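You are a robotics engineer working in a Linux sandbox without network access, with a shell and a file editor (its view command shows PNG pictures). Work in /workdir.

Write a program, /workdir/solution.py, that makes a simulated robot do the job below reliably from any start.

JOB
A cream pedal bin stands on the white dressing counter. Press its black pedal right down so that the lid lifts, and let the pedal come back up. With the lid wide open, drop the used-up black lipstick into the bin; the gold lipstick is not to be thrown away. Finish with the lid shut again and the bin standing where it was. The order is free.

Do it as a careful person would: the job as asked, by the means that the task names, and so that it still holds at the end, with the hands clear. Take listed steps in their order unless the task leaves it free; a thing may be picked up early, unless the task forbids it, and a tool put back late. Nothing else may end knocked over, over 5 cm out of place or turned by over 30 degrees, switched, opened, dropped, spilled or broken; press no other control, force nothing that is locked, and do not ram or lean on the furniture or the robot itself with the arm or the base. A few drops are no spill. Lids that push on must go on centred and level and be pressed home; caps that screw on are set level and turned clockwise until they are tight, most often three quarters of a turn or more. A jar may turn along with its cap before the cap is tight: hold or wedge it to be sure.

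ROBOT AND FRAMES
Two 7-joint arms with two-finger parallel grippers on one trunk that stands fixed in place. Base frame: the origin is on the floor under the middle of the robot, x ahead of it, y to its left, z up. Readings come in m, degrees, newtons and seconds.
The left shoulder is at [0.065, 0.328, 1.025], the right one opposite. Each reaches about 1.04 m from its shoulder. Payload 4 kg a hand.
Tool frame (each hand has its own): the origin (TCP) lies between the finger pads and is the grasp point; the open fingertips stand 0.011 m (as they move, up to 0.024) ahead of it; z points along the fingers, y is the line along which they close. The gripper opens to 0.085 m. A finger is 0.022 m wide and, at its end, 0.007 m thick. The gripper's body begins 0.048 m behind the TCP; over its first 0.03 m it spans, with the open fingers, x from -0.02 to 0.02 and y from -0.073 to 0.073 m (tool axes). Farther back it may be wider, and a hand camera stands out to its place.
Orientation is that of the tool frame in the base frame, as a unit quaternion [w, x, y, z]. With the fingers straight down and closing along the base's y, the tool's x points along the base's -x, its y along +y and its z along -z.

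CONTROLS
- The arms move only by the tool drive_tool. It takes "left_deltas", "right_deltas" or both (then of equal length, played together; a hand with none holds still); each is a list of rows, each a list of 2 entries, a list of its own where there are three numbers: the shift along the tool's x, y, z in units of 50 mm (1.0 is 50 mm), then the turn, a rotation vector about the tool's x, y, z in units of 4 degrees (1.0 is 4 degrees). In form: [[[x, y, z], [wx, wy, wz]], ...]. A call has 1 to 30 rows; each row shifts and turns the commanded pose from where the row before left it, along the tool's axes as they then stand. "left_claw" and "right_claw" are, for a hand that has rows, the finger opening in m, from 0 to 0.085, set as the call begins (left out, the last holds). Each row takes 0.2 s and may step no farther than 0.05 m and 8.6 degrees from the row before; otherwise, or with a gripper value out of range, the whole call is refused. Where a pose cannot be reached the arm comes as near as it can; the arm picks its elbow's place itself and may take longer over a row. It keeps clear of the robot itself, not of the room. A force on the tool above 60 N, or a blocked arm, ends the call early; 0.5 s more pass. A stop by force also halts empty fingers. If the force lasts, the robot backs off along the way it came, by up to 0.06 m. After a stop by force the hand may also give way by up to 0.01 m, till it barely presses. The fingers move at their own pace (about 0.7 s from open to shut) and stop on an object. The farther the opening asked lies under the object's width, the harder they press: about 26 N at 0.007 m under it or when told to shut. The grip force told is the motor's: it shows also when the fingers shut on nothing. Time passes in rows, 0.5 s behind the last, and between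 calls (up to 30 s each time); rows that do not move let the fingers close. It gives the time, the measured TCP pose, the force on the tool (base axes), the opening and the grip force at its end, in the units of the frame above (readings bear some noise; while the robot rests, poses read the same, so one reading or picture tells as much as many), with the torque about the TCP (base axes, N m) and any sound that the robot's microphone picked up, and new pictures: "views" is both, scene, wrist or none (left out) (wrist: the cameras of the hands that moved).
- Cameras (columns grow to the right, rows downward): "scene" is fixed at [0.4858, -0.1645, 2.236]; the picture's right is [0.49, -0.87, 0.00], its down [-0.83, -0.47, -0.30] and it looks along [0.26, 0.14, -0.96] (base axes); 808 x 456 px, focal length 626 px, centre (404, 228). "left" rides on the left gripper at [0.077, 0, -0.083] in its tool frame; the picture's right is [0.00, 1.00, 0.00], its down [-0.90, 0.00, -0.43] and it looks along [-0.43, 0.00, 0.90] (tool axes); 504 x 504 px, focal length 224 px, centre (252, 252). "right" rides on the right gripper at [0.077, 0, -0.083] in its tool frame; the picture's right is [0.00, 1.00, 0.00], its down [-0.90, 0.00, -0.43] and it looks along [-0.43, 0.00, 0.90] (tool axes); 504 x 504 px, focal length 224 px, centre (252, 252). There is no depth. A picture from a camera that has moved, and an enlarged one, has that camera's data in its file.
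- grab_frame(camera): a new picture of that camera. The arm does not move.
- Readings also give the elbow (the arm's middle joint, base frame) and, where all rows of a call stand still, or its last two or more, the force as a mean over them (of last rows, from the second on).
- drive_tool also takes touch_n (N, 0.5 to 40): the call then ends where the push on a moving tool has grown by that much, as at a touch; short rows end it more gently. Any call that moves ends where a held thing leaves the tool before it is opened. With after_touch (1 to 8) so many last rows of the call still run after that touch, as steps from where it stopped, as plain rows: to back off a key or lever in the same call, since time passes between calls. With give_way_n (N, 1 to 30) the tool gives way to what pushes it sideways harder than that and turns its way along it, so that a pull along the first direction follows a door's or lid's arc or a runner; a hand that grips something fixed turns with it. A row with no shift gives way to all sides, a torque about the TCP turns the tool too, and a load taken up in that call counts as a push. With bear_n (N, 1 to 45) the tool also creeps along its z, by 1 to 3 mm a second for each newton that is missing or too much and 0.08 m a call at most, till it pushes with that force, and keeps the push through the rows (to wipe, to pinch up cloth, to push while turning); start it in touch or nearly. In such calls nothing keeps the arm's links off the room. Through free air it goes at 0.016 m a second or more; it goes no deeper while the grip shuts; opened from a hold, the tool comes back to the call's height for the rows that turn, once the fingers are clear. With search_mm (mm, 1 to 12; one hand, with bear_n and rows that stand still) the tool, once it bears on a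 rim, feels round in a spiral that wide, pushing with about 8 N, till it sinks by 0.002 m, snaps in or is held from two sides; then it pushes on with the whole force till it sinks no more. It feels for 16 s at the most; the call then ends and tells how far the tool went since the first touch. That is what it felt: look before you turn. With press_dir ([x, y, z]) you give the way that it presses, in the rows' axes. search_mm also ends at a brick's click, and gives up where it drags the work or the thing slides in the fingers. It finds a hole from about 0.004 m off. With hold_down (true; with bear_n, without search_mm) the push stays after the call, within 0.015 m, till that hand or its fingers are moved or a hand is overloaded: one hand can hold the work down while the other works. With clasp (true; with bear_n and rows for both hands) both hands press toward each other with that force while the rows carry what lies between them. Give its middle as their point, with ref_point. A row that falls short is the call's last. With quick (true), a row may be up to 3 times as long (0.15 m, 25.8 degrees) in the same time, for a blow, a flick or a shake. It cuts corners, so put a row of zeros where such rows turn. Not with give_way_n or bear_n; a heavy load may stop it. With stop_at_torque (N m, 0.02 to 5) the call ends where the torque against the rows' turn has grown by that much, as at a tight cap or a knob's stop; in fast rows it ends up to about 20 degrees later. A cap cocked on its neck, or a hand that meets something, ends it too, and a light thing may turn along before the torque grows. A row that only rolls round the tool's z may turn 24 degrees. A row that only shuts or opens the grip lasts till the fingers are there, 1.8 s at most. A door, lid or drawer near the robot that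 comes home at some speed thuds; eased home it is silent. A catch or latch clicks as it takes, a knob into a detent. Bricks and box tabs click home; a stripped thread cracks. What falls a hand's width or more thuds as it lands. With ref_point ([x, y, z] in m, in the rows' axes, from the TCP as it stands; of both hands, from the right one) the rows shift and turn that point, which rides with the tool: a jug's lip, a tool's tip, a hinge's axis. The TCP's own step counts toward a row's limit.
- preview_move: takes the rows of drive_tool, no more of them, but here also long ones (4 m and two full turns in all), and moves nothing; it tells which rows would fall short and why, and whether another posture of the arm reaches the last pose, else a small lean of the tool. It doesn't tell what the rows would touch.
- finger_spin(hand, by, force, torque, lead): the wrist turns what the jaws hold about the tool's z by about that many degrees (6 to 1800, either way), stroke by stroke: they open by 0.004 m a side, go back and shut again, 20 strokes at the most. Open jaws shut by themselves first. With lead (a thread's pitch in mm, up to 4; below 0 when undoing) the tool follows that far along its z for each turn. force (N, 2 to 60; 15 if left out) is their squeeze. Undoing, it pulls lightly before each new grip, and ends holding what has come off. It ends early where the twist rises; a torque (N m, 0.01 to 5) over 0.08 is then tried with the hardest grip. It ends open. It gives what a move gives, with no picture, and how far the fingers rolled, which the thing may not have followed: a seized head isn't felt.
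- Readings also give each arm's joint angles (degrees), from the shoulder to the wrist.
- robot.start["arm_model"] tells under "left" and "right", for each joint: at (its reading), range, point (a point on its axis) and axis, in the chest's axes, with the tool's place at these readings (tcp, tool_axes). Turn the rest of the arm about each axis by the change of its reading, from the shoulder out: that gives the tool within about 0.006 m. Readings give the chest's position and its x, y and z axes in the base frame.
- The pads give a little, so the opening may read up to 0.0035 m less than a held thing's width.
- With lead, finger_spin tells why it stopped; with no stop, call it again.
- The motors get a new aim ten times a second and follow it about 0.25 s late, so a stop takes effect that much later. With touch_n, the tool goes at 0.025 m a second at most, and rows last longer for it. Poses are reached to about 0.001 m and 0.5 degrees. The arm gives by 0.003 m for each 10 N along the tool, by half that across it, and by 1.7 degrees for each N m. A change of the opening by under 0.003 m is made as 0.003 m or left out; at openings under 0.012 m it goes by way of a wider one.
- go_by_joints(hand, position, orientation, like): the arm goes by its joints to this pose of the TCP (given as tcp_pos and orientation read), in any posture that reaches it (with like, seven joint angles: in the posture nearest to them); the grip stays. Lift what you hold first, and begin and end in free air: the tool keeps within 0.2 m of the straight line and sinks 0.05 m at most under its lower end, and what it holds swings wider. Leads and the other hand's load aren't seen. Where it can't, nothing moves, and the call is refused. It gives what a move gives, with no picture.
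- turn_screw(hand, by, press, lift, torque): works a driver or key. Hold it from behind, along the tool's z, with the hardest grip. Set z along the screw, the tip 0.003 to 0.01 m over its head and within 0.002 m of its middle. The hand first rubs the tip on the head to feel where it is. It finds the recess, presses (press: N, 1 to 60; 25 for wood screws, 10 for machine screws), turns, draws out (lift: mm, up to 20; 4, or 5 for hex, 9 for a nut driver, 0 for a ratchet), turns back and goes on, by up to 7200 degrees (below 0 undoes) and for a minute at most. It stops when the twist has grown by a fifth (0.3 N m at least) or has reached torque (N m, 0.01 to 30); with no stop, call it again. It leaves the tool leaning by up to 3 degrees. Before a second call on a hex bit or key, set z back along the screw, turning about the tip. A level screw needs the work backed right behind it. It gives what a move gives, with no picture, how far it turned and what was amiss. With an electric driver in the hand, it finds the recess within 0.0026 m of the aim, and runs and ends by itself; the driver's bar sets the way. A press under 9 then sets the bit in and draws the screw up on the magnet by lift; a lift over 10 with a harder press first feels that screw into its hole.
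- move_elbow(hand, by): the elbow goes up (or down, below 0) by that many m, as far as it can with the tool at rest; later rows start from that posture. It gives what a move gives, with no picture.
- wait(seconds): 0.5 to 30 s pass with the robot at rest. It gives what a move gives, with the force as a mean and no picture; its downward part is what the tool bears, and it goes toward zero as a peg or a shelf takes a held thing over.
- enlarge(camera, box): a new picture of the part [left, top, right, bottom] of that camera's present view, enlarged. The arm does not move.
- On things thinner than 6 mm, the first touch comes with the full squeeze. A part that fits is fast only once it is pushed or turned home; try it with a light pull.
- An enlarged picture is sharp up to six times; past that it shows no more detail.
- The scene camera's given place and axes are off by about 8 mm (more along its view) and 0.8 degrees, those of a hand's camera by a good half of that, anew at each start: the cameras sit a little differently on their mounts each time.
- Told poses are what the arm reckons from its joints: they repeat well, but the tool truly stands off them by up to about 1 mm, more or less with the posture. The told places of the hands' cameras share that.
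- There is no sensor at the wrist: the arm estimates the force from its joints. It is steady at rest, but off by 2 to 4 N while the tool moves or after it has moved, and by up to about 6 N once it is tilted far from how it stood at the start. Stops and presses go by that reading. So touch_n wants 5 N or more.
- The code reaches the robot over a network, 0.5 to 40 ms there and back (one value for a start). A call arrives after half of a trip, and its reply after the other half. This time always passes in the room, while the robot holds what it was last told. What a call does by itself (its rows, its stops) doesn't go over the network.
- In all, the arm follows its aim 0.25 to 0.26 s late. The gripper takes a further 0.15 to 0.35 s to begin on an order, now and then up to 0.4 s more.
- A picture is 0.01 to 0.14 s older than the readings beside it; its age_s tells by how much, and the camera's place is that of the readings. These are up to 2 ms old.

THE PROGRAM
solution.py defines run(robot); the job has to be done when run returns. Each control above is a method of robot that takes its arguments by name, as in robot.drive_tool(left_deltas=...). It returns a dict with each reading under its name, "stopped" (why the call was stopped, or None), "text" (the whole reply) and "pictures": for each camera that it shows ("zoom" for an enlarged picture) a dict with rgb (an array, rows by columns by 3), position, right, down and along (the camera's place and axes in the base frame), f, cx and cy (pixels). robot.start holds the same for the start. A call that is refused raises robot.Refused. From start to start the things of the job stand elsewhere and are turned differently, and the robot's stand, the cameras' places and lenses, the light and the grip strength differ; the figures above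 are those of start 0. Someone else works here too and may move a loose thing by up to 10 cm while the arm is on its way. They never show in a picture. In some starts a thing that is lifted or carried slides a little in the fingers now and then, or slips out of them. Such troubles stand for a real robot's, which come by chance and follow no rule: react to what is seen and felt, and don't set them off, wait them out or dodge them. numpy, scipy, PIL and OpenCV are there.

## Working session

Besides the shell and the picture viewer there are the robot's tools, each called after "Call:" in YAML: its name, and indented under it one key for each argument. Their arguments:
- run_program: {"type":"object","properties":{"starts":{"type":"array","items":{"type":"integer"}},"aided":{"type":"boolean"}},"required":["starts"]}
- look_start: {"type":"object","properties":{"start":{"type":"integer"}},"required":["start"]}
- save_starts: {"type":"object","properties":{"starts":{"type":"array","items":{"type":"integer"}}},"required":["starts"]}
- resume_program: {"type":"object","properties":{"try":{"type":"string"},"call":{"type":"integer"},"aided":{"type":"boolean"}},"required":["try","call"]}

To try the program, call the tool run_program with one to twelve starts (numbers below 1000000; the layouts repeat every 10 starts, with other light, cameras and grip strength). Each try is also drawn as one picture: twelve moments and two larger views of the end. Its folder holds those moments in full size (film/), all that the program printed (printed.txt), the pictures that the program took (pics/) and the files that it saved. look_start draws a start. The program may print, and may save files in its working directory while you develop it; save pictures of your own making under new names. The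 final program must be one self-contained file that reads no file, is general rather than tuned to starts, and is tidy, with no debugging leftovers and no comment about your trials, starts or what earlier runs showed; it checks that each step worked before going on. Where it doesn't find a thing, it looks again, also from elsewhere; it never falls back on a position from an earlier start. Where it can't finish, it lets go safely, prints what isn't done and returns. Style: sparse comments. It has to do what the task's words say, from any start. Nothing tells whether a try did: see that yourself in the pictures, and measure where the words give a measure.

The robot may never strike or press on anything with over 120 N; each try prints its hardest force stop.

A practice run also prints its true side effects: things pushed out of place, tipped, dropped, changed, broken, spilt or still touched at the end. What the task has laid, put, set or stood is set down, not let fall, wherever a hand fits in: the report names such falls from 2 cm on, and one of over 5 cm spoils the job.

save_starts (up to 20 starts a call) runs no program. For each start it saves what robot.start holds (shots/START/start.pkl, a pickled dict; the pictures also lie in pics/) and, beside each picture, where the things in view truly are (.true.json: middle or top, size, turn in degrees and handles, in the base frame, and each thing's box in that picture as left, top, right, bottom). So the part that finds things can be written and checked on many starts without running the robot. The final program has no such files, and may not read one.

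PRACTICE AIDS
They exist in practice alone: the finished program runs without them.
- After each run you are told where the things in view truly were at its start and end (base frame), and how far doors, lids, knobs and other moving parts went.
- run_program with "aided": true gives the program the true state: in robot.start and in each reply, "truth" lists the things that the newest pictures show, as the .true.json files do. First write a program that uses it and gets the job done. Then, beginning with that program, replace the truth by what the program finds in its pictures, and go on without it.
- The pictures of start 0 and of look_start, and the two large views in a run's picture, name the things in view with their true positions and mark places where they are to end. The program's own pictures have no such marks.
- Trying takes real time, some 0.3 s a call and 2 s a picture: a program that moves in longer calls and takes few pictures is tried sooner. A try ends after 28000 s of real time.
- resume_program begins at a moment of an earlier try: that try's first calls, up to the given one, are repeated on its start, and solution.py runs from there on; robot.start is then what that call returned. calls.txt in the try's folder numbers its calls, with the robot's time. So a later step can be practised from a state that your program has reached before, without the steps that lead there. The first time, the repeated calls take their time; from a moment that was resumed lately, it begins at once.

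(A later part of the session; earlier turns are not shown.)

```bash
cd /workdir && cat src/b_see.py
```

```text
def circle(count):
    return np.linspace(0, 2 * np.pi, count, endpoint=False)


def grid(centre, reach, step, z=0.0):
    xs, ys = (np.arange(-half, half + step / 2, step) for half in np.broadcast_to(reach, 2))
    return np.stack(np.meshgrid(xs + centre[0], ys + centre[1], z), -1).reshape(-1, 3)


def silhouette_normals(X, tangent, light, eye):
    across = unit(np.cross(tangent, eye - X))
    return across * np.sign(np.sum(across * light, -1, keepdims=True))


class View:
    """A picture with its camera; hidden parts of it read as nan."""

    def __init__(self, picture, offset=0.0):
        self.eye = np.array(picture["position"]) + offset
        self.axes = np.array([picture[name] for name in ("right", "down", "along")], float)
        self.f = f = picture["f"]
        self.matrix = np.array([[f, 0, picture["cx"] - 0.5], [0, f, picture["cy"] - 0.5], [0, 0, 1]]) @ self.axes
        self.rgb = np.asarray(picture["rgb"], np.float32)
        self.blank = np.zeros(self.rgb.shape[:2], np.float32)
        self.levels = {}

    def without(self, solids):
        """The same view with convex solids hidden, each given by points of its surface."""
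        hidden = np.zeros(self.blank.shape, np.uint8)
        for points in solids:
            points = points[(points - self.eye) @ self.axes[2] > 0.002]
            if len(points) > 2:
                outline = np.clip(self.project(points), -20000, 20000).round().astype(np.int32)
                cv2.fillConvexPoly(hidden, cv2.convexHull(outline), 1)
        view = copy.copy(self)
        view.blank, view.levels = np.where(hidden, np.nan, self.blank).astype(np.float32), {}
        return view

    def project(self, X):
        local = (X - self.eye) @ self.matrix.T
        return np.where(local[..., 2:] > 1e-3, local[..., :2] / np.maximum(local[..., 2:], 1e-3), -1e4)

    def sample(self, image, X):
        uv = self.project(X).astype(np.float32)
        flat = np.resize(uv, (uv.size // 2048 + 1, 1024, 2))
        values = cv2.remap(image, flat, None, cv2.INTER_LINEAR, borderValue=(np.nan,) * 3)
        return values.reshape(-1, *image.shape[2:])[:uv.size // 2].reshape(uv.shape[:-1] + image.shape[2:])

    def level(self, X, blur=0.6):
        """The strongest colour channel, which is low for black alone."""
        if blur not in self.levels:
            self.levels[blur] = cv2.GaussianBlur(self.rgb.max(2), (0, 0), blur) + self.blank
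        return self.sample(self.levels[blur], X)

    def contrast(self, X, across, pixels):
        """How much lighter it is on the side of X that across points to."""
        step = across * pixels * ((X - self.eye) @ self.axes[2])[..., None] / self.f
        light, dark = self.level(X + step, 0.5 * pixels), self.level(X - step, 0.5 * pixels)
        return (light - dark) / (light + dark + 10)


def ball_solids(centres, radii):
    shell = np.array([heading(a) * np.cos(b) + UP * np.sin(b) for a in circle(12) for b in np.linspace(-1.3, 1.3, 5)])
    return centres[:, None] + 1.1 * radii[:, None, None] * shell


def bin_solids(pedal_bin, lid):
    c, s = (BIN_R + 0.005) * heading(circle(40)).T[:2]
    pedal = [pedal_bin.point(front, side, z) for front in (0.11, 0.18) for side in (-0.05, 0.05) for z in (0.82, 0.848)]
    tab = [pedal_bin.lid_point(lid, along, side, 0.002) for along in (0.24, 0.275) for side in (-0.042, 0.042)]
    cover = [pedal_bin.lid_point(lid, BIN_R + k * c, k * s, above) for k, above in ((1, 0.0), (0.7, DOME))]
    return [np.vstack([pedal_bin.point(c, s, z) for z in (TOP, RIM)]), np.array(pedal), np.vstack(cover + tab)]


def mount_error(view, p, R, opening):
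    """How far the hand's camera sits off its told place, in the tool frame, as its open pads show."""
    w, rows = opening / 2, []
    for way in (-1, 1):
        rows += [[(0.011, way * (w + y), 0.009), (0, 1, 0), (0, 0, 1)] for y in (0.001, 0.003, 0.005)]
        rows += [[(x, way * w, 0.009), (1, 0, 0), (0, -way, 0)] for x in np.linspace(-0.006, 0.008, 4)]
        rows += [[(-0.011, way * w, z), (0, 0, 1), (0, -way, 0)] for z in np.linspace(-0.02, 0.004, 6)]
        rows += [[(0.011, way * (w + 0.007), z), (0, 0, 1), (0, way, 0)] for z in (0.003, 0.005, 0.007)]
    X, tangent, light = np.moveaxis(np.array(rows) @ R.T, 1, 0)
    across = silhouette_normals(X + p, tangent, light, view.eye)
    error = np.zeros(3)
    for spread, pixels in ((0.004, 4), (0.002, 2), (0.0007, 1.2), (0.0003, 1.2)):
        errors = error + rng.normal(0, spread, (1500, 3))
        scores = np.minimum(view.contrast(X + p - errors[:, None] @ R.T, across, pixels), 0.3).mean(1)
        error = errors[np.argmax(scores)]
    return error * (scores.max() > 0.12)


def ring_edges(radius, z, way):
    """Rows of point, tangent and the way to the light side for a round edge of the bin, in its own frame."""
    out = heading(circle(36))
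    return np.stack([out * radius + UP * z, np.cross(UP, out), way * (out - UP)], 1)


def plate_edges(root, tip, half, z):
    """The same for a dark plate that stands out at the bin's front."""
    rows = [[(tip, side, z), (0, 1, 0), (1, 0, 0)] for side in np.linspace(0.008 - half, half - 0.008, 7)]
    return np.array(rows + [[(front, way * half, z), (1, 0, 0), (0, way, 0)]
                            for front in np.linspace(root, tip - 0.008, 4) for way in (-1, 1)])


RING_EDGES = np.vstack([ring_edges(0.124, 0.802, 1), ring_edges(0.121, 0.82, -1),
                        ring_edges(0.122, 1.136, 1), ring_edges(0.124, 1.148, -1)])
PEDAL_EDGES = plate_edges(0.135, 0.176, 0.046, 0.84)
FRONT_EDGES = np.vstack([PEDAL_EDGES, plate_edges(0.127, 0.144, 0.037, 1.151)])
BIN_EDGES = np.vstack([RING_EDGES, FRONT_EDGES])


def behind_bin(X, eye, centre):
    """Whether the bin's body stands between the points and the eye."""
    ray, start = eye - X, X[..., :2] - centre[..., :2]
    last = np.clip((RIM + 0.006 - X[..., 2]) / np.maximum(ray[..., 2], 1e-6), 0, 1)
    share = np.clip(-np.sum(start * ray[..., :2], -1) / np.sum(ray[..., :2] ** 2, -1), 0, last)
    return np.linalg.norm(start + share[..., None] * ray[..., :2], axis=-1) < 0.1205


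def edge_contrasts(views, edges, poses, pixels):
    """Contrast at each edge in each view, for rows of x, y and yaw of the bin."""
    front = heading(poses[:, 2])
    frames = np.stack([front, np.cross(UP, front), np.broadcast_to(UP, front.shape)], 1)
    centres = (poses * (1, 1, 0))[:, None]
    X, tangent, light = (edges[:, k] @ frames for k in range(3))
    X += centres
    return np.hstack([np.where(behind_bin(X, view.eye, centres), np.nan,
                               view.contrast(X, silhouette_normals(X, tangent, light, view.eye), pixels))
                      for view in views])


def share_shown(views, pedal_bin, edges):
    found = edge_contrasts(views, edges, pedal_bin.pose[None], 1.5)[0]
    return np.sum(found > 0.04) / (np.sum(np.isfinite(found)) + 10)


def fit_bin(views, centre, reach):
    """The shut bin that best fits the views within reach of centre."""
    def best(poses, edges, pixels, cap):
        parts = np.array_split(poses, 1 + len(poses) // 1000)
        scores = [np.nansum(np.clip(edge_contrasts(views, edges, part, pixels), -cap, cap), 1) for part in parts]
        return poses[np.argmax(np.concatenate(scores))]

    pose = best(grid(centre, reach, 0.006), RING_EDGES, 2.5, 0.1)
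    pose = best(grid(pose, 0.009, 0.0015), RING_EDGES, 1.2, 0.3)
    pose = best(pose + np.outer(circle(240), UP), FRONT_EDGES, 2.5, 0.4)
    for spread in (0.003, 0.0015, 0.0007):
        pose = best(np.vstack([pose, pose + rng.normal(0, spread, (150, 3)) * (1, 1, 7)]), BIN_EDGES, 1.2, 1)
    return Bin(*pose)


def dark_mouth(view, pedal_bin):
    """Share of the bin's mouth that shows black, or None where too little of it is seen."""
    spots = grid(pedal_bin.centre, 0.1, 0.01, RIM)
    levels = view.level(spots[apart(spots, pedal_bin.centre) < 0.1])
    seen = levels[np.isfinite(levels)]
    return np.mean(seen < 0.42 * np.percentile(view.rgb.max(2), 80)) if len(seen) > 0.3 * len(levels) else None


def find_lid(view):
    """Middle of the smooth, light disc of the lid's size in a view from above, and how clearly it shows."""
    spots = grid((0.7, 0.0), (0.45, 0.85), 0.005, RIM)
    spots = spots[np.hypot(spots[:, 0], spots[:, 1]) < 1.2]
    out = heading(circle(48))
    rim = np.array([view.contrast(spots + BIN_R * way, -way, 2.5) for way in out])
    inside = np.array([view.contrast(spots + r * way, -way, 2.5) for way in out[::4] for r in (0.04, 0.07, 0.1)])
    score = np.nansum(np.clip(rim / 0.06, -1, 1), 0) / 48 - np.nansum(np.minimum(np.abs(inside) / 0.15, 1), 0) / 36
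    return spots[np.argmax(score)], score.max()


def find_counter(views, centre):
    """Inward direction and offset of the long edge between counter and floor in front of the bin."""
    inward = heading(np.radians(np.arange(-75, 75.1, 0.5)))[:, None, None]
    before = np.arange(0.06, 0.4, 0.003)[:, None, None]
    X = centre + UP * TOP - before * inward + np.linspace(-0.9, 0.9, 90)[:, None] * np.cross(UP, inward)
    score = 0
    for view in views:
        white = np.log(cv2.GaussianBlur(view.rgb.min(2), (0, 0), 1) + 10) + view.blank
        a, b, c, d = (view.sample(white, X + inward * off) for off in (0.025, 0.005, -0.005, -0.025))
        step = np.clip((np.minimum(a, b) - np.maximum(c, d)) / 0.15, 0, 1)
        score = score + np.nansum(step * ~behind_bin(X, view.eye, centre), -1)
    i, j = np.unravel_index(np.argmax(score), score.shape)
    return inward[i, 0, 0], inward[i, 0, 0] @ centre - before[j, 0, 0]


def stick_outline(views, whites, poses, lying, pixels):
    """For rows of x, y and yaw of the lipstick: the contrasts round its outline, and the brightness within."""
    centres = (poses * (1, 1, 0) + Stick(0, 0, 0.0, lying).centre)[:, None]
    axis = heading(poses[:, 2:]) if lying else np.broadcast_to(UP, centres.shape)
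    around = np.radians([0] * 4 + [180] * 4 + [45, 90, 135, -45, -90, -135])[:, None]
    along = np.array([-0.7, -0.25, 0.25, 0.7] * 2 + [0.97] * 3 + [-0.97] * 3)[:, None] * STICK_LEN / 2
    edges, cores = [], []
    for view, white in zip(views, whites):
        ray = unit(view.eye - centres)
        across = unit(np.cross(axis, ray))
        ahead = np.cross(ray, across)
        flat = unit(ahead - axis * np.sum(ahead * axis, -1, keepdims=True))
        rim = along * axis + 0.92 * STICK_R * (np.cos(around) * across + np.sin(around) * flat)
        edges.append(view.contrast(centres + rim, np.cos(around) * across + np.sin(around) * ahead, pixels))
        cores.append(view.level(centres + 0.8 * along * axis) / white)
    return np.hstack(edges), np.hstack(cores)


def find_sticks(views, room, centre, reach, lying, earlier=None):
    """Black cylinders of the lipstick's size with their scores (1 at best), but for any that an earlier view shows."""
    def on_counter(spots):
        return spots[(room.over(spots) > 0) & (room.over(spots) < DEPTH)]

    def scores(poses, pixels):
        edge, core = stick_outline(views, whites, poses, lying, pixels)
        votes = np.clip(np.minimum(edge - 0.1, 0.6 - core) / 0.12, -1, 1)
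        return np.nansum(votes, 1) / np.maximum(np.isfinite(votes).sum(1), 0.7 * votes.shape[1])

    views = [view.without(bin_solids(room.bin, room.lids[-1])) for view in views]
    around = on_counter(grid(centre, max(reach, 0.25), 0.01, TOP))
    whites = [np.nanpercentile(np.append(view.level(around), 170), 60) for view in views]
    spots = on_counter(grid(centre, reach, 0.003, Stick(0, 0, 0.0, lying).centre[2]))
    levels = np.array([view.level(spots) / white for view, white in zip(views, whites)])
    dark = (levels < 0.55).any(0) & ~(levels > 0.75).any(0)
    if earlier:
        dark &= ~(earlier.level(spots) < 0.65 * whites[0])
    poses = spots[dark] * (1, 1, 0)
    if lying:
        poses = (poses[:, None] + np.outer(circle(12) / 2, UP)).reshape(-1, 3)
    found, rough = [], scores(poses, 2.0) if len(poses) else []
    while len(poses) and len(found) < 5:
        pose = poses[np.argmax(rough)]
        for spread, pixels in ((0.002, 2.5), (0.001, 1.5), (0.0004, 1.5)):
            near = np.vstack([pose, pose + rng.normal(0, spread, (100, 3)) * (1, 1, 50)])
            pose = near[np.argmax(np.nansum(stick_outline(views, whites, near, lying, pixels)[0], 1))]
        stick = Stick(*pose, lying)
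        spine = stick.centre + np.linspace(-0.025, 0.025, 6)[:, None] * stick.axis
        red, _, blue = np.nansum([view.sample(view.rgb + view.blank[..., None], spine) for view in views], (0, 1))
        found.append((scores(pose[None], 1.5)[0] if blue > 0.5 * red else 0.0, stick))
        log('   cand',lying,pose.round(3),'%.2f b/r %.2f'%(found[-1][0],blue/max(red,1))) if found[-1][0]>0.35 or blue<=0.5*red else 0 #DEV
        rest = (apart(poses, pose) > 0.04) & (rough < rough.max())
        poses, rough = poses[rest], rough[rest]
    return found


def raised_points(views, room):
    """Points of things that stand on the counter, from matching neighbouring views height by height."""
    logs = [100 * np.log(view.rgb + 20) for view in views]
    details = [cv2.GaussianBlur(image, (0, 0), 0.7) - cv2.GaussianBlur(image, (0, 0), 3) + view.blank[..., None]
               for view, image in zip(views, logs)]
    found = []
    for view, detail in zip(views, details):
        height, to_ray = view.eye[2] - TOP, np.linalg.inv(view.matrix)
        drops = 1 / np.linspace(1 / (height + 0.03), 1 / max(height - 0.28, 0.15), 64)
        costs = np.zeros((len(drops),) + view.blank.shape, np.float32)
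        for other, image in zip(views, details):
            for cost, drop in zip(costs, drops if other is not view else ()):
                H = other.matrix @ (drop * np.eye(3) - np.outer(view.eye - other.eye, UP)) @ to_ray
                seen = cv2.warpPerspective(image, H, cost.shape[::-1], flags=cv2.INTER_LINEAR | cv2.WARP_INVERSE_MAP,
                                           borderValue=(np.nan,) * 3)
                cost += cv2.blur(np.fmin(cv2.transform(np.abs(seen - detail), np.ones((1, 3))), 90), (5, 5))
        rows, columns = np.nonzero(np.abs(detail).sum(2) > 4)
        costs = costs[:, rows, columns]
        best = costs.argmin(0)
        rival = np.where(np.abs(np.arange(len(drops))[:, None] - best) > 4, costs, np.inf).min(0)
        rays = np.stack([columns, rows, np.ones_like(rows)], 1) @ to_ray.T
        rays *= (drops[best] / np.maximum(-rays[:, 2], 1e-3))[:, None]
        sure = (costs.min(0) < 0.62 * rival - 2.5) & (best < len(drops) - 1) & (np.linalg.norm(rays, axis=1) < 0.75)
        found.append(view.eye + rays[sure])
    X = np.vstack([X[cKDTree(np.vstack(found[:k] + found[k + 1:])).query_ball_point(X, 0.007, return_length=True) >= 8]
                   for k, X in enumerate(found)])
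    return X[(X[:, 2] > TOP + 0.015) & (room.over(X) > 0) & (room.over(X) < DEPTH) & (room.bin.body_distance(X) > 0.015)
             & (room.bin.pedal_distance(X) > 0.014) & (room.bin.lid_distance(X, room.lids[-1]) > 0.03)]
```

```bash
cd /workdir && cat src/c_plan.py src/d_body.py
```

```text
class Paths:
    """Candidates for one action: straight tool paths that begin high over the counter.

    points is candidates x steps x 3, and lids holds the lid angles to avoid at each step.
    From step touch on, the first so many working balls may touch, and the hand may come up to its aim.
    """

    def __init__(self, points, R, opening, lids, bias, touch=np.inf, working=0, aim=None, loaded=False):
        self.points, self.R, self.opening, self.lids, self.bias = points, R, opening, lids, bias
        self.balls = hand_balls(opening, loaded)
        self.touch, self.working, self.aim = touch, working, aim

    def gap(self, room, step, C, r):
        skip, aim = (self.working, self.aim) if step >= self.touch else (0, None)
        return room.gap(C[:, skip:], r[skip:], self.lids[step], bool(self.aim) and step > 0, aim)


Plan = namedtuple("Plan", "hand action paths points R q cost")


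def tightness(gaps):
    """Cost of the gaps along a path (steps x candidates)."""
    cost = 8 * np.maximum(0, 1 - gaps / 0.05) ** 2
    return 0.7 * cost.max(0) + 0.3 * cost.mean(0)


def robot_gap(arm, C, r, other):
    """Gap to the arm's own shoulder and foot, and to the other arm's balls."""
    own = np.array([arm.shoulder - UP * z for z in (0, 0.1, 0.2)])
    gap = (np.linalg.norm(C[:, :-8, None] - own, axis=-1) - r[:-8, None] - 0.08).min((1, 2))
    if other is not None:
        D, s = other
        squared = np.sum(C * C, -1)[..., None] + np.sum(D * D, -1) - 2 * C @ D.T
        gap = np.minimum(gap, (np.sqrt(np.maximum(squared, 0)) - r[:, None] - s - 0.02).min((1, 2)))
    return gap


def hand_costs(room, arm, paths):
    """First rating of the candidates, by the hand alone and the stretch of the arm."""
    stretch = np.linalg.norm(paths.points - 0.31 * paths.R[:, None, :, 2] - arm.shoulder, axis=-1)
    far = stretch.max(1)
    cost = paths.bias + 25 * np.maximum(0, far - 0.68) + 300 * np.maximum(0, far - 0.72)
    cost += 60 * np.maximum(0, 0.33 - stretch.min(1))
    index = np.argsort(np.maximum(far, 0.72), kind="stable")[:1500]
    offsets = paths.balls[:, :3] @ paths.R[index].transpose(0, 2, 1)
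    gaps = np.array([paths.gap(room, k, paths.points[index, k, None] + offsets, paths.balls[:, 3])
                     for k in range(len(paths.lids))])
    rated = np.full(len(cost), np.inf)
    rated[index] = cost[index] + tightness(gaps)
    return rated


def arm_costs(room, arm, paths, q, other):
    """Follows each candidate with the whole arm from the posture nearest to q; those that fail cost over 100."""
    track, gaps, miss = [], [], 0
    for k in range(len(paths.lids)):
        q, error = arm.inverse(paths.points[:, k], paths.R, q, 4 if k else 18)
        C, r = arm.balls(q, paths.balls)
        gaps.append(np.minimum(paths.gap(room, k, C, r), robot_gap(arm, C, r, other)))
        track.append(q)
        miss = np.maximum(miss, error)
    track, gaps = np.stack(track, 1), np.array(gaps)
    slack = np.minimum(track - arm.low, arm.high - track)
    jerk = np.abs(np.diff(track, axis=1)).max((1, 2), initial=0)
    cost = (paths.bias + tightness(gaps) + 12 * np.maximum(0, 0.3 - slack.min((1, 2)))
            + 4 * np.maximum(0, 0.65 - slack[..., 3].min(1)) + 10 * np.maximum(0, jerk - 0.3))
    workable = (miss < 0.002) & (gaps.min(0) > 0.006) & (gaps[0] > 0.015)
    arm.last_gaps = gaps.min(0) #DEV
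    return cost + 100 * ~workable + 500 * miss, track


def best_plan(room, hand, arm, now, action, other):
    """Searches an action's parameters and the arm's posture; gives None where nothing works.

    The action is a function of azimuth, roll and further parameters, with the ranges of those.
    """
    build, ranges = action
    low, high = np.array([(0, 2 * np.pi)] * 2 + ranges, float).T

    def vary(u, spread):
        u = u + rng.normal(0, spread, u.shape) * (high - low) * np.r_[0.5, 1, np.full(len(ranges), 2)]
        u[:, 2:] = np.clip(u[:, 2:], low[2:], high[2:])
        return u

    u = rng.uniform(low, high, (12000, len(low)))
    for spread in (0.08, 0.05, None):
        u = u[np.argsort(hand_costs(room, arm, build(*u.T)) + rng.uniform(0, 1.5, len(u)))[:120]]
        if spread:
            u = np.vstack([u, vary(np.repeat(u, 8, 0), spread)])
    u = np.repeat(u, 7, 0)
    q = now + rng.normal(size=(len(u), 7)) * rng.uniform(0.1, 1.5, (len(u), 1))
    for spread in (0.06, 0.04, 0.02, None):
        cost, track = arm_costs(room, arm, build(*u.T), np.clip(q, arm.low + 0.3, arm.high - 0.3), other)
        cost += 0.35 * np.linalg.norm(track[:, 0] - now, axis=1) + arm.awkwardness(track[:, 0])
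        best = np.argsort(cost)[:40]
        u, track, cost = u[best], track[best], cost[best]
        if spread:
            u = np.vstack([u, vary(np.repeat(u, 7, 0), spread)])
            q = np.vstack([track[:, 0], np.repeat(track[:, 0], 7, 0) + rng.normal(0, 0.2, (280, 7))])
    paths = build(*u[:1].T)
    log('   plan',build.__qualname__.split('.')[0],hand,'cost %.1f bias %.1f awk %.1f gap %.3f tilt %.0f'%(cost[0],paths.bias[0],arm.awkwardness(track[:1,0])[0],arm.last_gaps[best[0]],np.degrees(np.arccos(-paths.R[0,2,2])))) #DEV
    return Plan(hand, action, paths, paths.points[0], paths.R[0], track[0], cost[0]) if cost[0] < 100 else None


def joint_path(arm, start, goal, margins):
    """Corners of a short path in joint space that keeps all margins (functions of rows of angles), or None."""
    ends = np.array([start, goal])
    at_ends = [margin(ends) for margin in margins]

    def free(q):
        ease = 0.06 * np.abs(q[:, None] - ends).max(-1) - 0.004
        return np.all([margin(q) > np.minimum(0.04, (least + ease).min(1))
                       for margin, least in zip(margins, at_ends)], 0)

    def clear(a, b):
        return free(line(a, b, 2 + int(np.abs(a - b).max() / 0.04))).all()

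    def sweep(a, b):
        return np.linalg.norm((a - b) * [1.5, 1.5, 1.2, 1.2, 0.8, 0.8, 0.3], axis=-1)

    if clear(start, goal) and arm.awkwardness(line(start, goal, 8)).max() < arm.awkwardness(ends).max() + 1:
        return [start, goal]
    for spread in (0.25, 0.45, 0.7, 1.0):
        vias = start + (goal - start) * rng.uniform(0, 1, (600, 1)) + rng.normal(0, spread, (600, 7))
        vias = np.clip(vias, arm.low + 0.25, arm.high - 0.25)
        vias = vias[free(vias)]
        if not len(vias):
            continue
        awkward = sum(arm.awkwardness(q) for q in (vias, (start + vias) / 2, (vias + goal) / 2))
        firsts, lasts = [], []
        for via in vias[np.argsort(sweep(start, vias) + sweep(vias, goal) + awkward / 2)[:120]]:
            first, last = clear(start, via), clear(via, goal)
            if first and last:
                return [start, via, goal]
            if first or last:
                (firsts if first else lasts).append(via)
        for a in firsts[:12]:
            for b in lasts[:12]:
                if clear(a, b):
                    return [start, a, b, goal]
    return None


def tool_frame(azimuth, tilt, roll):
    """The fingers lean from straight down toward azimuth; at roll 0 the camera is on the upper side."""
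    z, x = leaning(azimuth, tilt), leaning(azimuth, tilt + np.pi / 2)
    x = x * np.cos(roll)[:, None] + np.cross(z, x) * np.sin(roll)[:, None]
    return np.stack([x, np.cross(z, x), z], -1)


def path_through(hover, entry, work):
    """Steps from HOVER to ENTRY and on through the four points of the work, to END."""
    return np.concatenate([hover[:, None], line(hover, entry, ENTRY), work], 1)


def pressing(room):
    def build(azimuth, roll, tilt, side, dx, dy, rise):
        R = tool_frame(azimuth, tilt, roll)
        touch = room.bin.point(PEDAL_MID + 0.005, side, PEDAL_TOP + 0.014) - TIP * R[:, :, 2]
        entry = touch + UP * 0.06
        points = path_through(entry + np.stack([dx, dy, rise], -1), entry, line(entry, touch - UP * PEDAL_TRAVEL, 4))
        lids = [SHUT] * (END - 1) + [ANYWHERE] * 2
        return Paths(points, R, 0.0, lids, 30 * np.abs(side) + 2.5 * tilt ** 2, ENTRY, PADS, "pedal")
    return build, [(0, 1.2), (-0.02, 0.02), (-0.15, 0.15), (-0.15, 0.15), (0.1, 0.3)]


def pushing_lid(room, start, end):
    """The shut fingers come in beside the lid and follow its arc, so as to leave it at the end angle."""
    way, balls = np.sign(end - start), hand_balls(0)
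    face = -0.013 if way > 0 else 0.035
    angles = np.linspace(start, end, 4)
    ahead = [(LID_WIDE + 10,) if way > 0 else np.linspace(a - 15, 0, 4) for a in angles]

    def build(azimuth, roll, tilt, around, inset, stand_off, short, dx, dy, dz):
        R = tool_frame(azimuth, tilt, roll)
        along, side = BIN_R + (BIN_R - inset) * np.cos(around), (BIN_R - inset) * np.sin(around)
        entry = room.bin.lid_point(start, along, side, face - way * stand_off)
        hover = entry - unit(R[:, :, 2] + np.stack([dx, dy, dz], -1)) * 0.09
        stroke = np.stack([room.bin.lid_point(a, along, side, face - way * short) for a in angles], 1)
        points = path_through(hover, entry, stroke) - TIP * R[:, None, :, 2]
        fingers = points[:, END, None] + balls[:FINGERS, :3] @ R.transpose(0, 2, 1)
        contact = (room.bin.lid_distance(fingers, end) - balls[:FINGERS, 3]).min(1)
        bias = (8 * (0.23 - along) + 60 * np.maximum(0, 0.035 - inset) + 40 * short
                + 600 * np.maximum(0, (np.abs(contact) if way > 0 else contact) - 0.002))
        return Paths(points, R, 0.0, [(start,)] * (ENTRY + 1) + ahead, bias, ENTRY + 1, FINGERS)
    return build, [(0, 2.2), (-1.8, 1.8), (0.018, 0.045), (0.02, 0.06), (0, 0.02)] + [(-0.55, 0.55)] * 3


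def grasping(room, opening):
    stick = room.stick

    def build(azimuth, roll, tilt, higher, dx, dy, rise):
        skew = np.abs(np.sin(azimuth - stick.yaw)) * stick.lying
        R = tool_frame(azimuth, tilt, np.pi * np.round(roll / np.pi))
        target = stick.centre * (1, 1, 0) + UP * (TOP + 0.038 + higher[:, None])
        if stick.lying:
            target -= R[:, :, 2] * 0.014
            target[:, 2] = TOP + 0.003 + 0.024 * np.cos(tilt) + 0.011 * np.sin(tilt)
        entry = target + unit(0.4 * UP - R[:, :, 2]) * 0.1
        hover = entry + np.stack([dx, dy, rise], -1)
        bias = 0.9 * tilt + 40 * higher + 15 * skew ** 2 + 100 * (skew > 0.55) + 50 * (0.07 - opening)
        bias += 20 * np.maximum(0, 0.12 - room.over(hover))  # over the counter, in case it slips
        points = path_through(hover, entry, line(entry, target, 4))
        return Paths(points, R, opening, [room.lids] * (END + 1), bias, ENTRY, 0, "stick")
    return build, [(0, 1.4), (0, 0.022), (-0.15, 0.15), (-0.15, 0.15), (0.06, 0.3)]


def dropping(room):
    def build(azimuth, roll, tilt, front, side, height):
        target = room.bin.point(front, side, RIM + height)
        hover = target + UP * np.maximum(0.01, 0.1 - height)[:, None]
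        R = tool_frame(azimuth, tilt, roll)
        bias = 14 * height + 300 * (front ** 2 + side ** 2) + 100 * (np.hypot(front, side) > 0.075)
        bias += 30 * np.maximum(0, np.abs(R[:, 2, 1]) - 0.2)  # no finger under the lipstick
        points = np.stack([hover, (hover + target) / 2, target], 1)
        return Paths(points, R, DROP_OPENING, [WIDE] * 3, bias, loaded=True)
    return build, [(0, 1.7), (-0.06, 0.07), (-0.07, 0.07), (-0.02, 0.25)]


def looking(room, target):
    """Three viewpoints side by side from which the target is not hidden by the bin."""
    def build(azimuth, roll, tilt, away):
        R = tool_frame(azimuth, tilt, roll)
        eye = target - unit(R[:, :, 2] - 0.1 * R[:, :, 0]) * away[:, None]
        corners = np.array([(-0.02, -0.035, 0), (0.04, 0, 0), (-0.02, 0.035, 0)]) - CAMERA
        rays = line(target, eye, 10)
        sight = np.minimum(room.bin.body_distance(rays), room.bin.lid_distance(rays, room.lids[-1]))
        hidden = np.maximum(0, 0.015 + 0.01 * np.arange(10) - sight).max(1)
        bias = 2.5 * tilt ** 2 + 7 * np.abs(away - 0.45) + 200 * hidden
        return Paths(eye[:, None] + corners @ R.transpose(0, 2, 1), R, 0.085, [room.lids] * 3, bias)
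    return build, [(0, 1.1), (0.36, 0.7)]


def resting(room, arm):
    def build(azimuth, roll, tilt, x, y, z):
        points = arm.shoulder + np.stack([x, y * np.sign(arm.shoulder[1]), z], -1)
        bias = 20 * np.maximum(0, 0.5 - apart(points, room.bin.centre)) + 6 * np.maximum(0, room.over(points) + 0.05)
        return Paths(points[:, None], tool_frame(azimuth, tilt, roll), 0.085, [room.lids], bias)
    return build, [(0, 1.2), (0.05, 0.35), (-0.05, 0.3), (0.1, 0.4)]


def other_hand(hand):
    return HANDS[1 - HANDS.index(hand)]


class Body:
    """The robot's controls and cameras, in terms of the base frame."""

    def __init__(self, robot):
        self.robot, self.state = robot, robot.start
        chest, axes = np.array(robot.start["chest position"]), np.array(robot.start["chest axes"])
        self.arms = {hand: Arm(robot.start["arm_model"][hand], chest, axes) for hand in HANDS}
        self.offsets = {hand: mount_error(View(robot.start["pictures"][hand]), *self.pose(hand), self.opening(hand))
                        for hand in HANDS}
        self.offsets["scene"] = np.zeros(3)

    def joints(self, hand):
        return np.radians(self.state[hand + "_joint angles"])

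    def pose(self, hand):
        R = Rotation.from_quat(np.roll(self.state[hand + "_orientation"], -1)).as_matrix()
        return np.array(self.state[hand + "_tcp_pos"]), R

    def opening(self, hand):
        return self.state[hand + "_opening"]

    def holding(self, hand):
        return 0.014 < self.opening(hand) < 0.027

    def balls(self, hand, q=None):
        C, r = self.arms[hand].balls((self.joints(hand) if q is None else q)[None], hand_balls(self.opening(hand)))
        return C[0], r

    def view(self, camera):
        """A new picture, without the parts that the robot hides."""
        offset, solids = self.offsets[camera], []
        for hand in HANDS:
            centres, radii = self.balls(hand)
            if hand == camera:
                offset, in_sight = self.pose(hand)[1] @ offset, np.r_[:FINGERS + 2, -8:0]
                solids += list(ball_solids(centres[in_sight], radii[in_sight]))
            else:
                solids += list(ball_solids(centres, radii + 0.012))
        return View(self.robot.grab_frame(camera=camera)["pictures"][camera], offset).without(solids)

    def wait(self, seconds):
        self.state = self.robot.wait(seconds=seconds)
        log('wait',state=self.state) if 'heard' in self.state['text'] else 0 #DEV

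    def grip(self, hand, opening):
        self.state = self.robot.drive_tool(**{hand + "_deltas": [[[0, 0, 0], [0, 0, 0]]], hand + "_claw": opening})
        log('grip',hand,opening,self.opening(hand),state=self.state) #DEV
        self.wait(0.5)

    def shift(self, hand, by, step=0.02, turn=(0, 0, 0), **options):
        """Moves the tool in a straight line; tells whether it got through without a stop."""
        R = self.pose(hand)[1]
        rows = int(np.clip(np.ceil(max(np.linalg.norm(by) / step, np.linalg.norm(turn) / 0.08)), 1, 30))
        turn = np.array(turn) / rows
        deltas = [[(Rotation.from_rotvec(-k * turn).apply(by @ R) / rows / 0.05).tolist(),
                   (np.degrees(turn) / 4).tolist()] for k in range(rows)]
        self.state = self.robot.drive_tool(**{hand + "_deltas": deltas}, **options)
        log('shift',hand,np.round(by,3),self.state[hand+'_tcp_pos'],self.state[hand+'_ft_force'],self.state[hand+'_wrist_torque'],self.opening(hand),self.state['stopped'],state=self.state) #DEV
        return not self.state["stopped"]

    def slide(self, hand, p, R, step=0.02, **options):
        p0, R0 = self.pose(hand)
        return self.shift(hand, p - p0, step, Rotation.from_matrix(R0.T @ R).as_rotvec(), **options)

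    def swing(self, hand, goal):
        """Goes by the joints, in short legs that keep the tool near their chords; shuns a posture that fails."""
        arm, start = self.arms[hand], self.joints(hand)
        p, R = arm.forward(line(start, goal, 12))[:2]
        sag = line(self.pose(hand)[0], p[-1], 12) - p
        curved = np.linalg.norm(sag, axis=1).max() > 0.06 or sag[:, 2].max() > 0.03
        if (np.abs(goal - start) * [1, 1, 1, 1, 1, 1, 0.4]).max() > (0.3 if curved else 0.8):
            return self.swing(hand, (start + goal) / 2) and self.swing(hand, goal)
        orientation = np.roll(Rotation.from_matrix(R[-1]).as_quat(), 1).tolist()
        try:
            self.state = self.robot.go_by_joints(hand=hand, position=p[-1].tolist(), orientation=orientation,
                                                 like=np.degrees(goal).tolist())
            log('swing',hand,np.degrees(goal).round(),'off',np.degrees(self.joints(hand)-goal).round(),'awk %.1f'%arm.awkwardness(goal[None])[0],self.opening(hand),self.state['stopped'],state=self.state) #DEV
            if not self.state["stopped"] and np.abs(self.joints(hand) - goal).max() < 0.3:
                return True
        except self.robot.Refused:
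            log('REFUSED',hand,np.degrees(start).round(),np.degrees(goal).round()) #DEV
            pass
        arm.shunned.append(goal)
        return False


def cheapest(plans):
    return min(filter(None, plans), key=lambda plan: plan.cost, default=None)


class Pilot:
    """Plans actions and brings the arms to them."""

    def __init__(self, body):
        self.body, self.room = body, None
        self.idle = set()  # hands that stand out over the counter and may be taken back
        self.loaded = None

    def plan(self, hand, action, other=None, now=None):
        if other is None and other_hand(hand) not in self.idle:
            other = self.body.balls(other_hand(hand))
        now = self.body.joints(hand) if now is None else now
        return best_plan(self.room, hand, self.body.arms[hand], now, action, other)

    def choose(self, action, hands=HANDS):
        return cheapest(self.plan(hand, action) for hand in hands)

    def travel(self, plan):
        """Takes the arm to the plan's start; tells whether the plan holds for the posture that it arrives in."""
        body, room, hand = self.body, self.room, plan.hand
        arm, other = body.arms[hand], body.balls(other_hand(hand))
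        balls = hand_balls(body.opening(hand), hand == self.loaded)

        def clear(q):
            C, r = arm.balls(q, balls)
            return np.minimum(room.gap(C, r, room.lids), robot_gap(arm, C, r, other))

        def over_counter(q):
            return room.over(arm.forward(q)[0]) - 0.04

        path = hand == self.loaded and joint_path(arm, body.joints(hand), plan.q[HOVER], [clear, over_counter])
        path = path or joint_path(arm, body.joints(hand), plan.q[HOVER], [clear])
        log('travel',hand,plan.action[0].__qualname__.split('.')[0],'cost %.1f'%plan.cost,path and len(path)) #DEV
        if path:
            all(body.swing(hand, q) for q in path[1:])
            self.check_load()
            p, R = body.pose(hand)
            if np.linalg.norm(p - plan.points[HOVER]) < 0.01 and np.linalg.norm(R - plan.R) < 0.06:
                if arm_costs(room, arm, plan.paths, body.joints(hand)[None], other)[0][0] < plan.cost + 2:
                    return True
        else:
            arm.shunned.append(plan.q[HOVER])
        log('TRAVEL FAILED') #DEV
        return False

    def reach(self, plan):
        """Goes to the start of the plan, or of another one for the same hand and action, and gives that."""
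        if not plan:
            raise Setback("out of reach")
        body, hand, action, opening = self.body, plan.hand, plan.action, plan.paths.opening
        if other_hand(hand) in self.idle:
            self.park(other_hand(hand))
        self.idle.add(hand)
        if body.opening(hand) > opening + 0.003 and hand != self.loaded:
            body.grip(hand, opening)
        for tries in range(5):
            plan = self.plan(hand, action) if tries else plan
            if plan and self.travel(plan):
                if body.opening(hand) < opening - 0.003 and hand != self.loaded:
                    body.grip(hand, opening)
                return plan
        raise Setback("no free way for the arm")

    def park(self, *hands):
        """Takes idle hands back beside the trunk."""
        for hand in hands:
            for _ in range(4):
                if hand in self.idle:
                    plan = self.plan(hand, resting(self.room, self.body.arms[hand]), self.body.balls(other_hand(hand)))
                    if plan and self.travel(plan):
                        self.idle.remove(hand)

    def follow(self, plan, *steps, offset=0.0, **options):
        """Moves through steps of the plan; tells whether the tool got to each."""
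        for step in steps:
            goal = plan.points[step] + offset
            self.body.slide(plan.hand, goal, plan.R, **options)
            if self.body.state["stopped"] or np.linalg.norm(self.body.pose(plan.hand)[0] - goal) > 0.008:
                return False
        return True

    def withdraw(self, plan, step=0.02):
        self.follow(plan, ENTRY, step=step)
        self.follow(plan, HOVER) or self.follow(plan, HOVER)

    def check_load(self):
        if self.loaded:
            if self.body.state["stopped"]:
                self.body.wait(1)
            if not self.body.holding(self.loaded):
                self.loaded = None
                raise Slip("the lipstick slipped out of the fingers")
```

```bash
cd /workdir && cat src/e_job.py
```

```text
class Job:
    def __init__(self, robot):
        self.body = Body(robot)
        self.pilot = Pilot(self.body)
        self.first_scene = None
        self.hints = []  # places where the lipstick may be, with their likelihoods
        self.fumbled = False

    @property
    def room(self):
        return self.pilot.room

    def scan(self, target):
        """Three views of the target from a hand, or none if no hand gets there."""
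        plan = self.pilot.choose(looking(self.room, target))
        if not plan:
            return []
        plan = self.pilot.reach(plan)
        views = [self.body.view(plan.hand)]
        for step in (1, 2):
            self.pilot.follow(plan, step)
            views.append(self.body.view(plan.hand))
        return views

    def note_clutter(self, views, target):
        room = self.room
        points = np.vstack([room.points[apart(room.points, target) > 0.16], raised_points(views, room)])
        room.set_clutter(points[room.stick.distance(points) > 0.018] if room.stick else points)

    def spot_bin(self):
        """The bin as the scene camera shows it, with the hands out of the way; failing that, as the hands' cameras do."""
        body = self.body
        for back, aside in [(0, 0)] if self.room else [(0.12, 0), (0, 0.15)]:
            self.pilot.park(*HANDS)
            for hand in HANDS if back or aside else ():
                body.shift(hand, np.array([-back, aside * np.sign(body.pose(hand)[0][1]), 0]), 0.03)
            scene = body.view("scene")
            centre, clearness = find_lid(scene)
            log('lid',centre,clearness) #DEV
            if clearness > 0.38:
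                return fit_bin([scene], centre, 0.006), [scene]
        for hand in () if self.room else HANDS:
            body.shift(hand, UP * 0.1, turn=np.array([0, -0.4, 0]) @ body.pose(hand)[1])
        views = [body.view(hand) for hand in HANDS] + [body.view("scene")]
        found = fit_bin(views, (0.7, 0.0), (0.4, 0.7))
        if share_shown(views, found, BIN_EDGES) < 0.3:
            raise Setback("the bin is not to be seen")
        return found, views

    def survey(self):
        """Finds the bin and the counter, and takes a close look at the pedal and what stands round it."""
        rough, first_views = self.spot_bin()
        scene = first_views[-1]
        self.pilot.room = Room(rough, *find_counter(first_views, rough.centre), doubt=0.025)
        target = rough.pedal
        for turn in (2.1, -2.1, 0, 0):
            views = self.scan(target)
            found = fit_bin(views, rough.centre, 0.045) if views else rough
            log('bin',rough.pose,found.pose,views and (share_shown(views, found, BIN_EDGES),share_shown(views, found, PEDAL_EDGES))) #DEV
            if views and share_shown(views, found, BIN_EDGES) > 0.3 and share_shown(views, found, PEDAL_EDGES) > 0.35:
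                if apart(found.pedal, target) < 0.1:
                    break
                target = found.pedal
            else:
                target = Bin(*rough.pose + UP * turn).pedal
        else:
            raise Setback("the pedal is not to be seen")
        self.body.offsets["scene"] += found.centre - rough.centre
        scene.eye += found.centre - rough.centre
        self.pilot.room = Room(found, *find_counter(views + [scene], found.centre))
        log('counter',self.room.inward,self.room.edge) #DEV
        self.first_scene = self.first_scene or scene
        self.add_hints([scene])
        self.add_hints(views)
        self.note_clutter(views, target)

    def lid_open(self):
        """With the pedal up the lid stands either shut or wide open, and then the mouth shows black."""
        room = self.room
        dark = dark_mouth(self.body.view("scene"), room.bin)
        if dark is None:
            self.pilot.park(*HANDS)
            dark = dark_mouth(self.body.view("scene"), room.bin)
        for view in self.scan(room.bin.point(0, 0, RIM + 0.05)) if dark is None else ():
            dark = dark_mouth(view, room.bin) if dark is None else dark
        log('dark mouth',dark) #DEV
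        if dark is None:
            raise Setback("the lid is not to be seen")
        room.lids = WIDE if dark > 0.25 else SHUT
        return room.lids == WIDE

    def check_bin(self, hand):
        views, known = [self.body.view(hand), self.body.view("scene")], self.room.bin
        found = fit_bin(views, known.centre, 0.11)
        gain = share_shown(views, found, BIN_EDGES) - share_shown(views, known, BIN_EDGES)
        log('check bin',found.pose-known.pose,gain) #DEV
        if gain > 0.15 and apart(found.pedal, known.pedal) > 0.015:
            self.room.bin, self.room.doubt = found, 0.015
            raise Setback("the bin has been moved")

    def press(self, plan):
        """Presses the pedal until it stops, which has to be at its full depth."""
        body, hand, bottom = self.body, plan.hand, plan.points[END]
        if self.pilot.follow(plan, ENTRY):
            body.slide(hand, bottom + UP * 0.004, plan.R, step=0.004, touch_n=35)
            for _ in range(16):
                before = body.pose(hand)[0][2]
                body.shift(hand, -UP * 0.0025)
                z, force = body.pose(hand)[0][2], body.state[hand + "_ft_force"][2]
                stalled = before - z < 0.001
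                log('press',z-bottom[2],force) #DEV
                if stalled and force > 4 and abs(z - bottom[2]) < 0.004:
                    return
                if force > 48 or z < bottom[2] - 0.007 or np.linalg.norm(body.state[hand + "_wrist_torque"]) > 2:
                    break
        body.arms[hand].shunned.append(plan.q[HOVER])
        raise Setback("the pedal did not go right down")

    def push_lid(self, plan):
        plan = self.pilot.reach(plan)
        if self.pilot.follow(plan, ENTRY):
            self.pilot.follow(plan, ENTRY + 2, END, step=0.008, touch_n=9)
            self.body.wait(1)
        self.pilot.withdraw(plan)
        return plan

    def open_lid(self):
        """One hand presses the pedal; the other tips the lifted lid back to where it stays by itself."""
        pilot = self.pilot
        self.survey()
        room = self.room
        widen, options = pushing_lid(room, LID_LIFTED, 91), []
        for hand in HANDS:
            press = pilot.plan(hand, pressing(room))
            push = press and pilot.plan(other_hand(hand), widen, self.body.balls(hand, press.q[END]))
            options.append(push and press._replace(cost=press.cost + push.cost))
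        press = pilot.reach(cheapest(options))
        self.check_bin(press.hand)
        helper = other_hand(press.hand)
        pilot.idle.discard(press.hand)
        try:
            self.press(press)
            dev_truth(self) #DEV
            room.lids = (LID_LIFTED,)
            push = self.push_lid(pilot.plan(helper, widen))
            room.lids = (LID_LIFTED, LID_WIDE)
        finally:
            pilot.park(helper)
            pilot.withdraw(press, 0.005)
            pilot.idle.add(press.hand)
            room.lids = ANYWHERE
        if not self.lid_open():
            self.body.arms[helper].shunned.append(push.q[HOVER])
            raise Setback("the lid did not stay open")

    def sticks(self, views, centre, reach, earlier=None):
        found = find_sticks(views, self.room, centre, reach, False)
        if self.fumbled:
            found += [(score - 0.1, stick) for score, stick in find_sticks(views, self.room, centre, reach, True, earlier)]
        return sorted(found, key=lambda item: -item[0])

    def add_hints(self, views, earlier=None):
        self.hints += [(score, stick.centre) for score, stick in self.sticks(views, self.room.bin.centre, 0.8, earlier)
                       if score > 0.45]

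    def find_lipstick(self):
        """Looks closely at one likely place after another, and beside the bin where the scene camera can't see."""
        room, tried = self.room, []
        room.stick = None
        self.add_hints([self.body.view("scene")], self.first_scene)
        beside = room.bin.centre + room.inward * (0.17 - room.over(room.bin.centre)) + UP * TOP
        self.hints += [(0.6, beside + np.cross(UP, room.inward) * along) for along in (0.27, -0.27, 0.55, -0.55)]
        while self.hints and len(tried) < 8:
            target = max(self.hints, key=lambda hint: hint[0] - 0.4 * apart(hint[1], beside))[1]
            log('look for stick at',target) #DEV
            tried.append(target)
            views = self.scan(target)
            if views:
                for score, stick in self.sticks(views, target, 0.11)[:1]:
                    if score > 0.6:
                        room.stick, self.hints = stick, [(0.9, stick.centre)]
                        log('STICK',stick.centre,stick.lying,stick.yaw,score) #DEV
                        return self.note_clutter(views, target)
                self.add_hints(views)
            self.hints = [hint for hint in self.hints if apart(np.array(tried), hint[1]).min() > 0.09]
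        self.fumbled = True
        raise Setback("the black lipstick is not to be seen")

    def aim(self, plan):
        """How far the lipstick stands off its known place, as the hand sees it on its way in."""
        view, known = self.body.view(plan.hand), self.room.stick
        for score, stick in find_sticks([view], self.room, known.centre, 0.02, known.lying):
            log('aim',score,stick.centre-known.centre) #DEV
            if score > 0.45 and apart(stick.centre, known.centre) < 0.014:
                return stick.centre - known.centre
        self.hints += [(score + 0.3, stick.centre) for score, stick in self.sticks([view], known.centre, 0.15)]
        raise Setback("the lipstick is not where it was")

    def pick(self, plan):
        pilot, body = self.pilot, self.body
        try:
            if not pilot.follow(plan, ENTRY):
                raise Setback("the hand did not get to the lipstick")
            offset = self.aim(plan)
            self.fumbled = True
            if not pilot.follow(plan, ENTRY + 1, END, offset=offset, step=0.01, touch_n=10):
                raise Setback("the hand met something on its way to the lipstick")
            body.grip(plan.hand, 0.0)
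            if not body.holding(plan.hand):
                body.grip(plan.hand, plan.paths.opening)
                raise Setback("the fingers missed the lipstick")
            pilot.loaded = plan.hand
        except Setback:
            body.arms[plan.hand].shunned.append(plan.q[HOVER])
            raise
        finally:
            pilot.withdraw(plan)
        pilot.check_load()

    def put_back(self, plan):
        if any(self.pilot.travel(plan) for _ in range(3)):
            self.pilot.follow(plan, ENTRY)
            self.pilot.follow(plan, END, step=0.01, touch_n=7)
            self.body.grip(plan.hand, plan.paths.opening)
            self.pilot.loaded = None
            self.pilot.withdraw(plan)

    def throw(self):
        pilot, body = self.pilot, self.body
        if self.room.lids != WIDE and not self.lid_open():
            self.open_lid()
        self.find_lipstick()
        room, options = self.room, []
        for hand in HANDS:
            grasp = pilot.plan(hand, grasping(room, 0.07))
            if not grasp or grasp.cost > 3:
                grasp = cheapest([grasp, pilot.plan(hand, grasping(room, 0.048))])
            drop = grasp and pilot.plan(hand, dropping(room), now=grasp.q[HOVER])
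            options += [(grasp.cost + drop.cost, grasp, drop)] if drop else []
        if not options:
            raise Setback("the lipstick is out of reach")
        _, grasp, drop = min(options, key=lambda option: option[0])
        grasp = pilot.reach(grasp)
        hand = grasp.hand
        try:
            self.pick(grasp)
            drop = pilot.reach(drop)
            darks = [dark_mouth(body.view(camera), room.bin) for camera in (hand, "scene")]
            log('darks',darks) #DEV
            if max((dark for dark in darks if dark is not None), default=1) < 0.25:
                room.lids = SHUT
                raise Setback("the lid has fallen shut")
            pilot.follow(drop, -1)
            pilot.check_load()
            dev_truth(self) #DEV
            body.grip(hand, DROP_OPENING)
            pilot.loaded = None
            pilot.follow(drop, HOVER)
        except Slip:
            self.hints.append((0.7, body.pose(hand)[0] * (1, 1, 0) + UP * TOP))
            if apart(body.pose(hand)[0], room.bin.centre) > BIN_R - 0.04:
                raise
        except Setback:
            if pilot.loaded:
                self.put_back(grasp)
            raise

    def shut_lid(self):
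        """Tips the lid forward past its balance, from where it comes down by itself."""
        if self.room.lids == WIDE or self.lid_open():
            push = self.push_lid(self.pilot.choose(pushing_lid(self.room, LID_WIDE, 66)))
            self.room.lids = ANYWHERE
            self.pilot.park(*HANDS)
            if self.lid_open():
                self.body.arms[push.hand].shunned.append(push.q[HOVER])
                raise Setback("the lid stays open")


def attempt(what, step, tries):
    for _ in range(tries):
        try:
            step()
            return True
        except Setback as setback:
            print(f"{what}: {setback}")
    print(f"Not done: {what}.")
    return False


def run(robot):
    job = Job(robot)
    if attempt("opening the lid", job.open_lid, 4):
        attempt("dropping the black lipstick into the bin", job.throw, 6)
    else:
        print("Not done: dropping the black lipstick into the bin.")
    if job.room:
        attempt("shutting the lid", job.shut_lid, 4)
        job.pilot.park(*HANDS)
```

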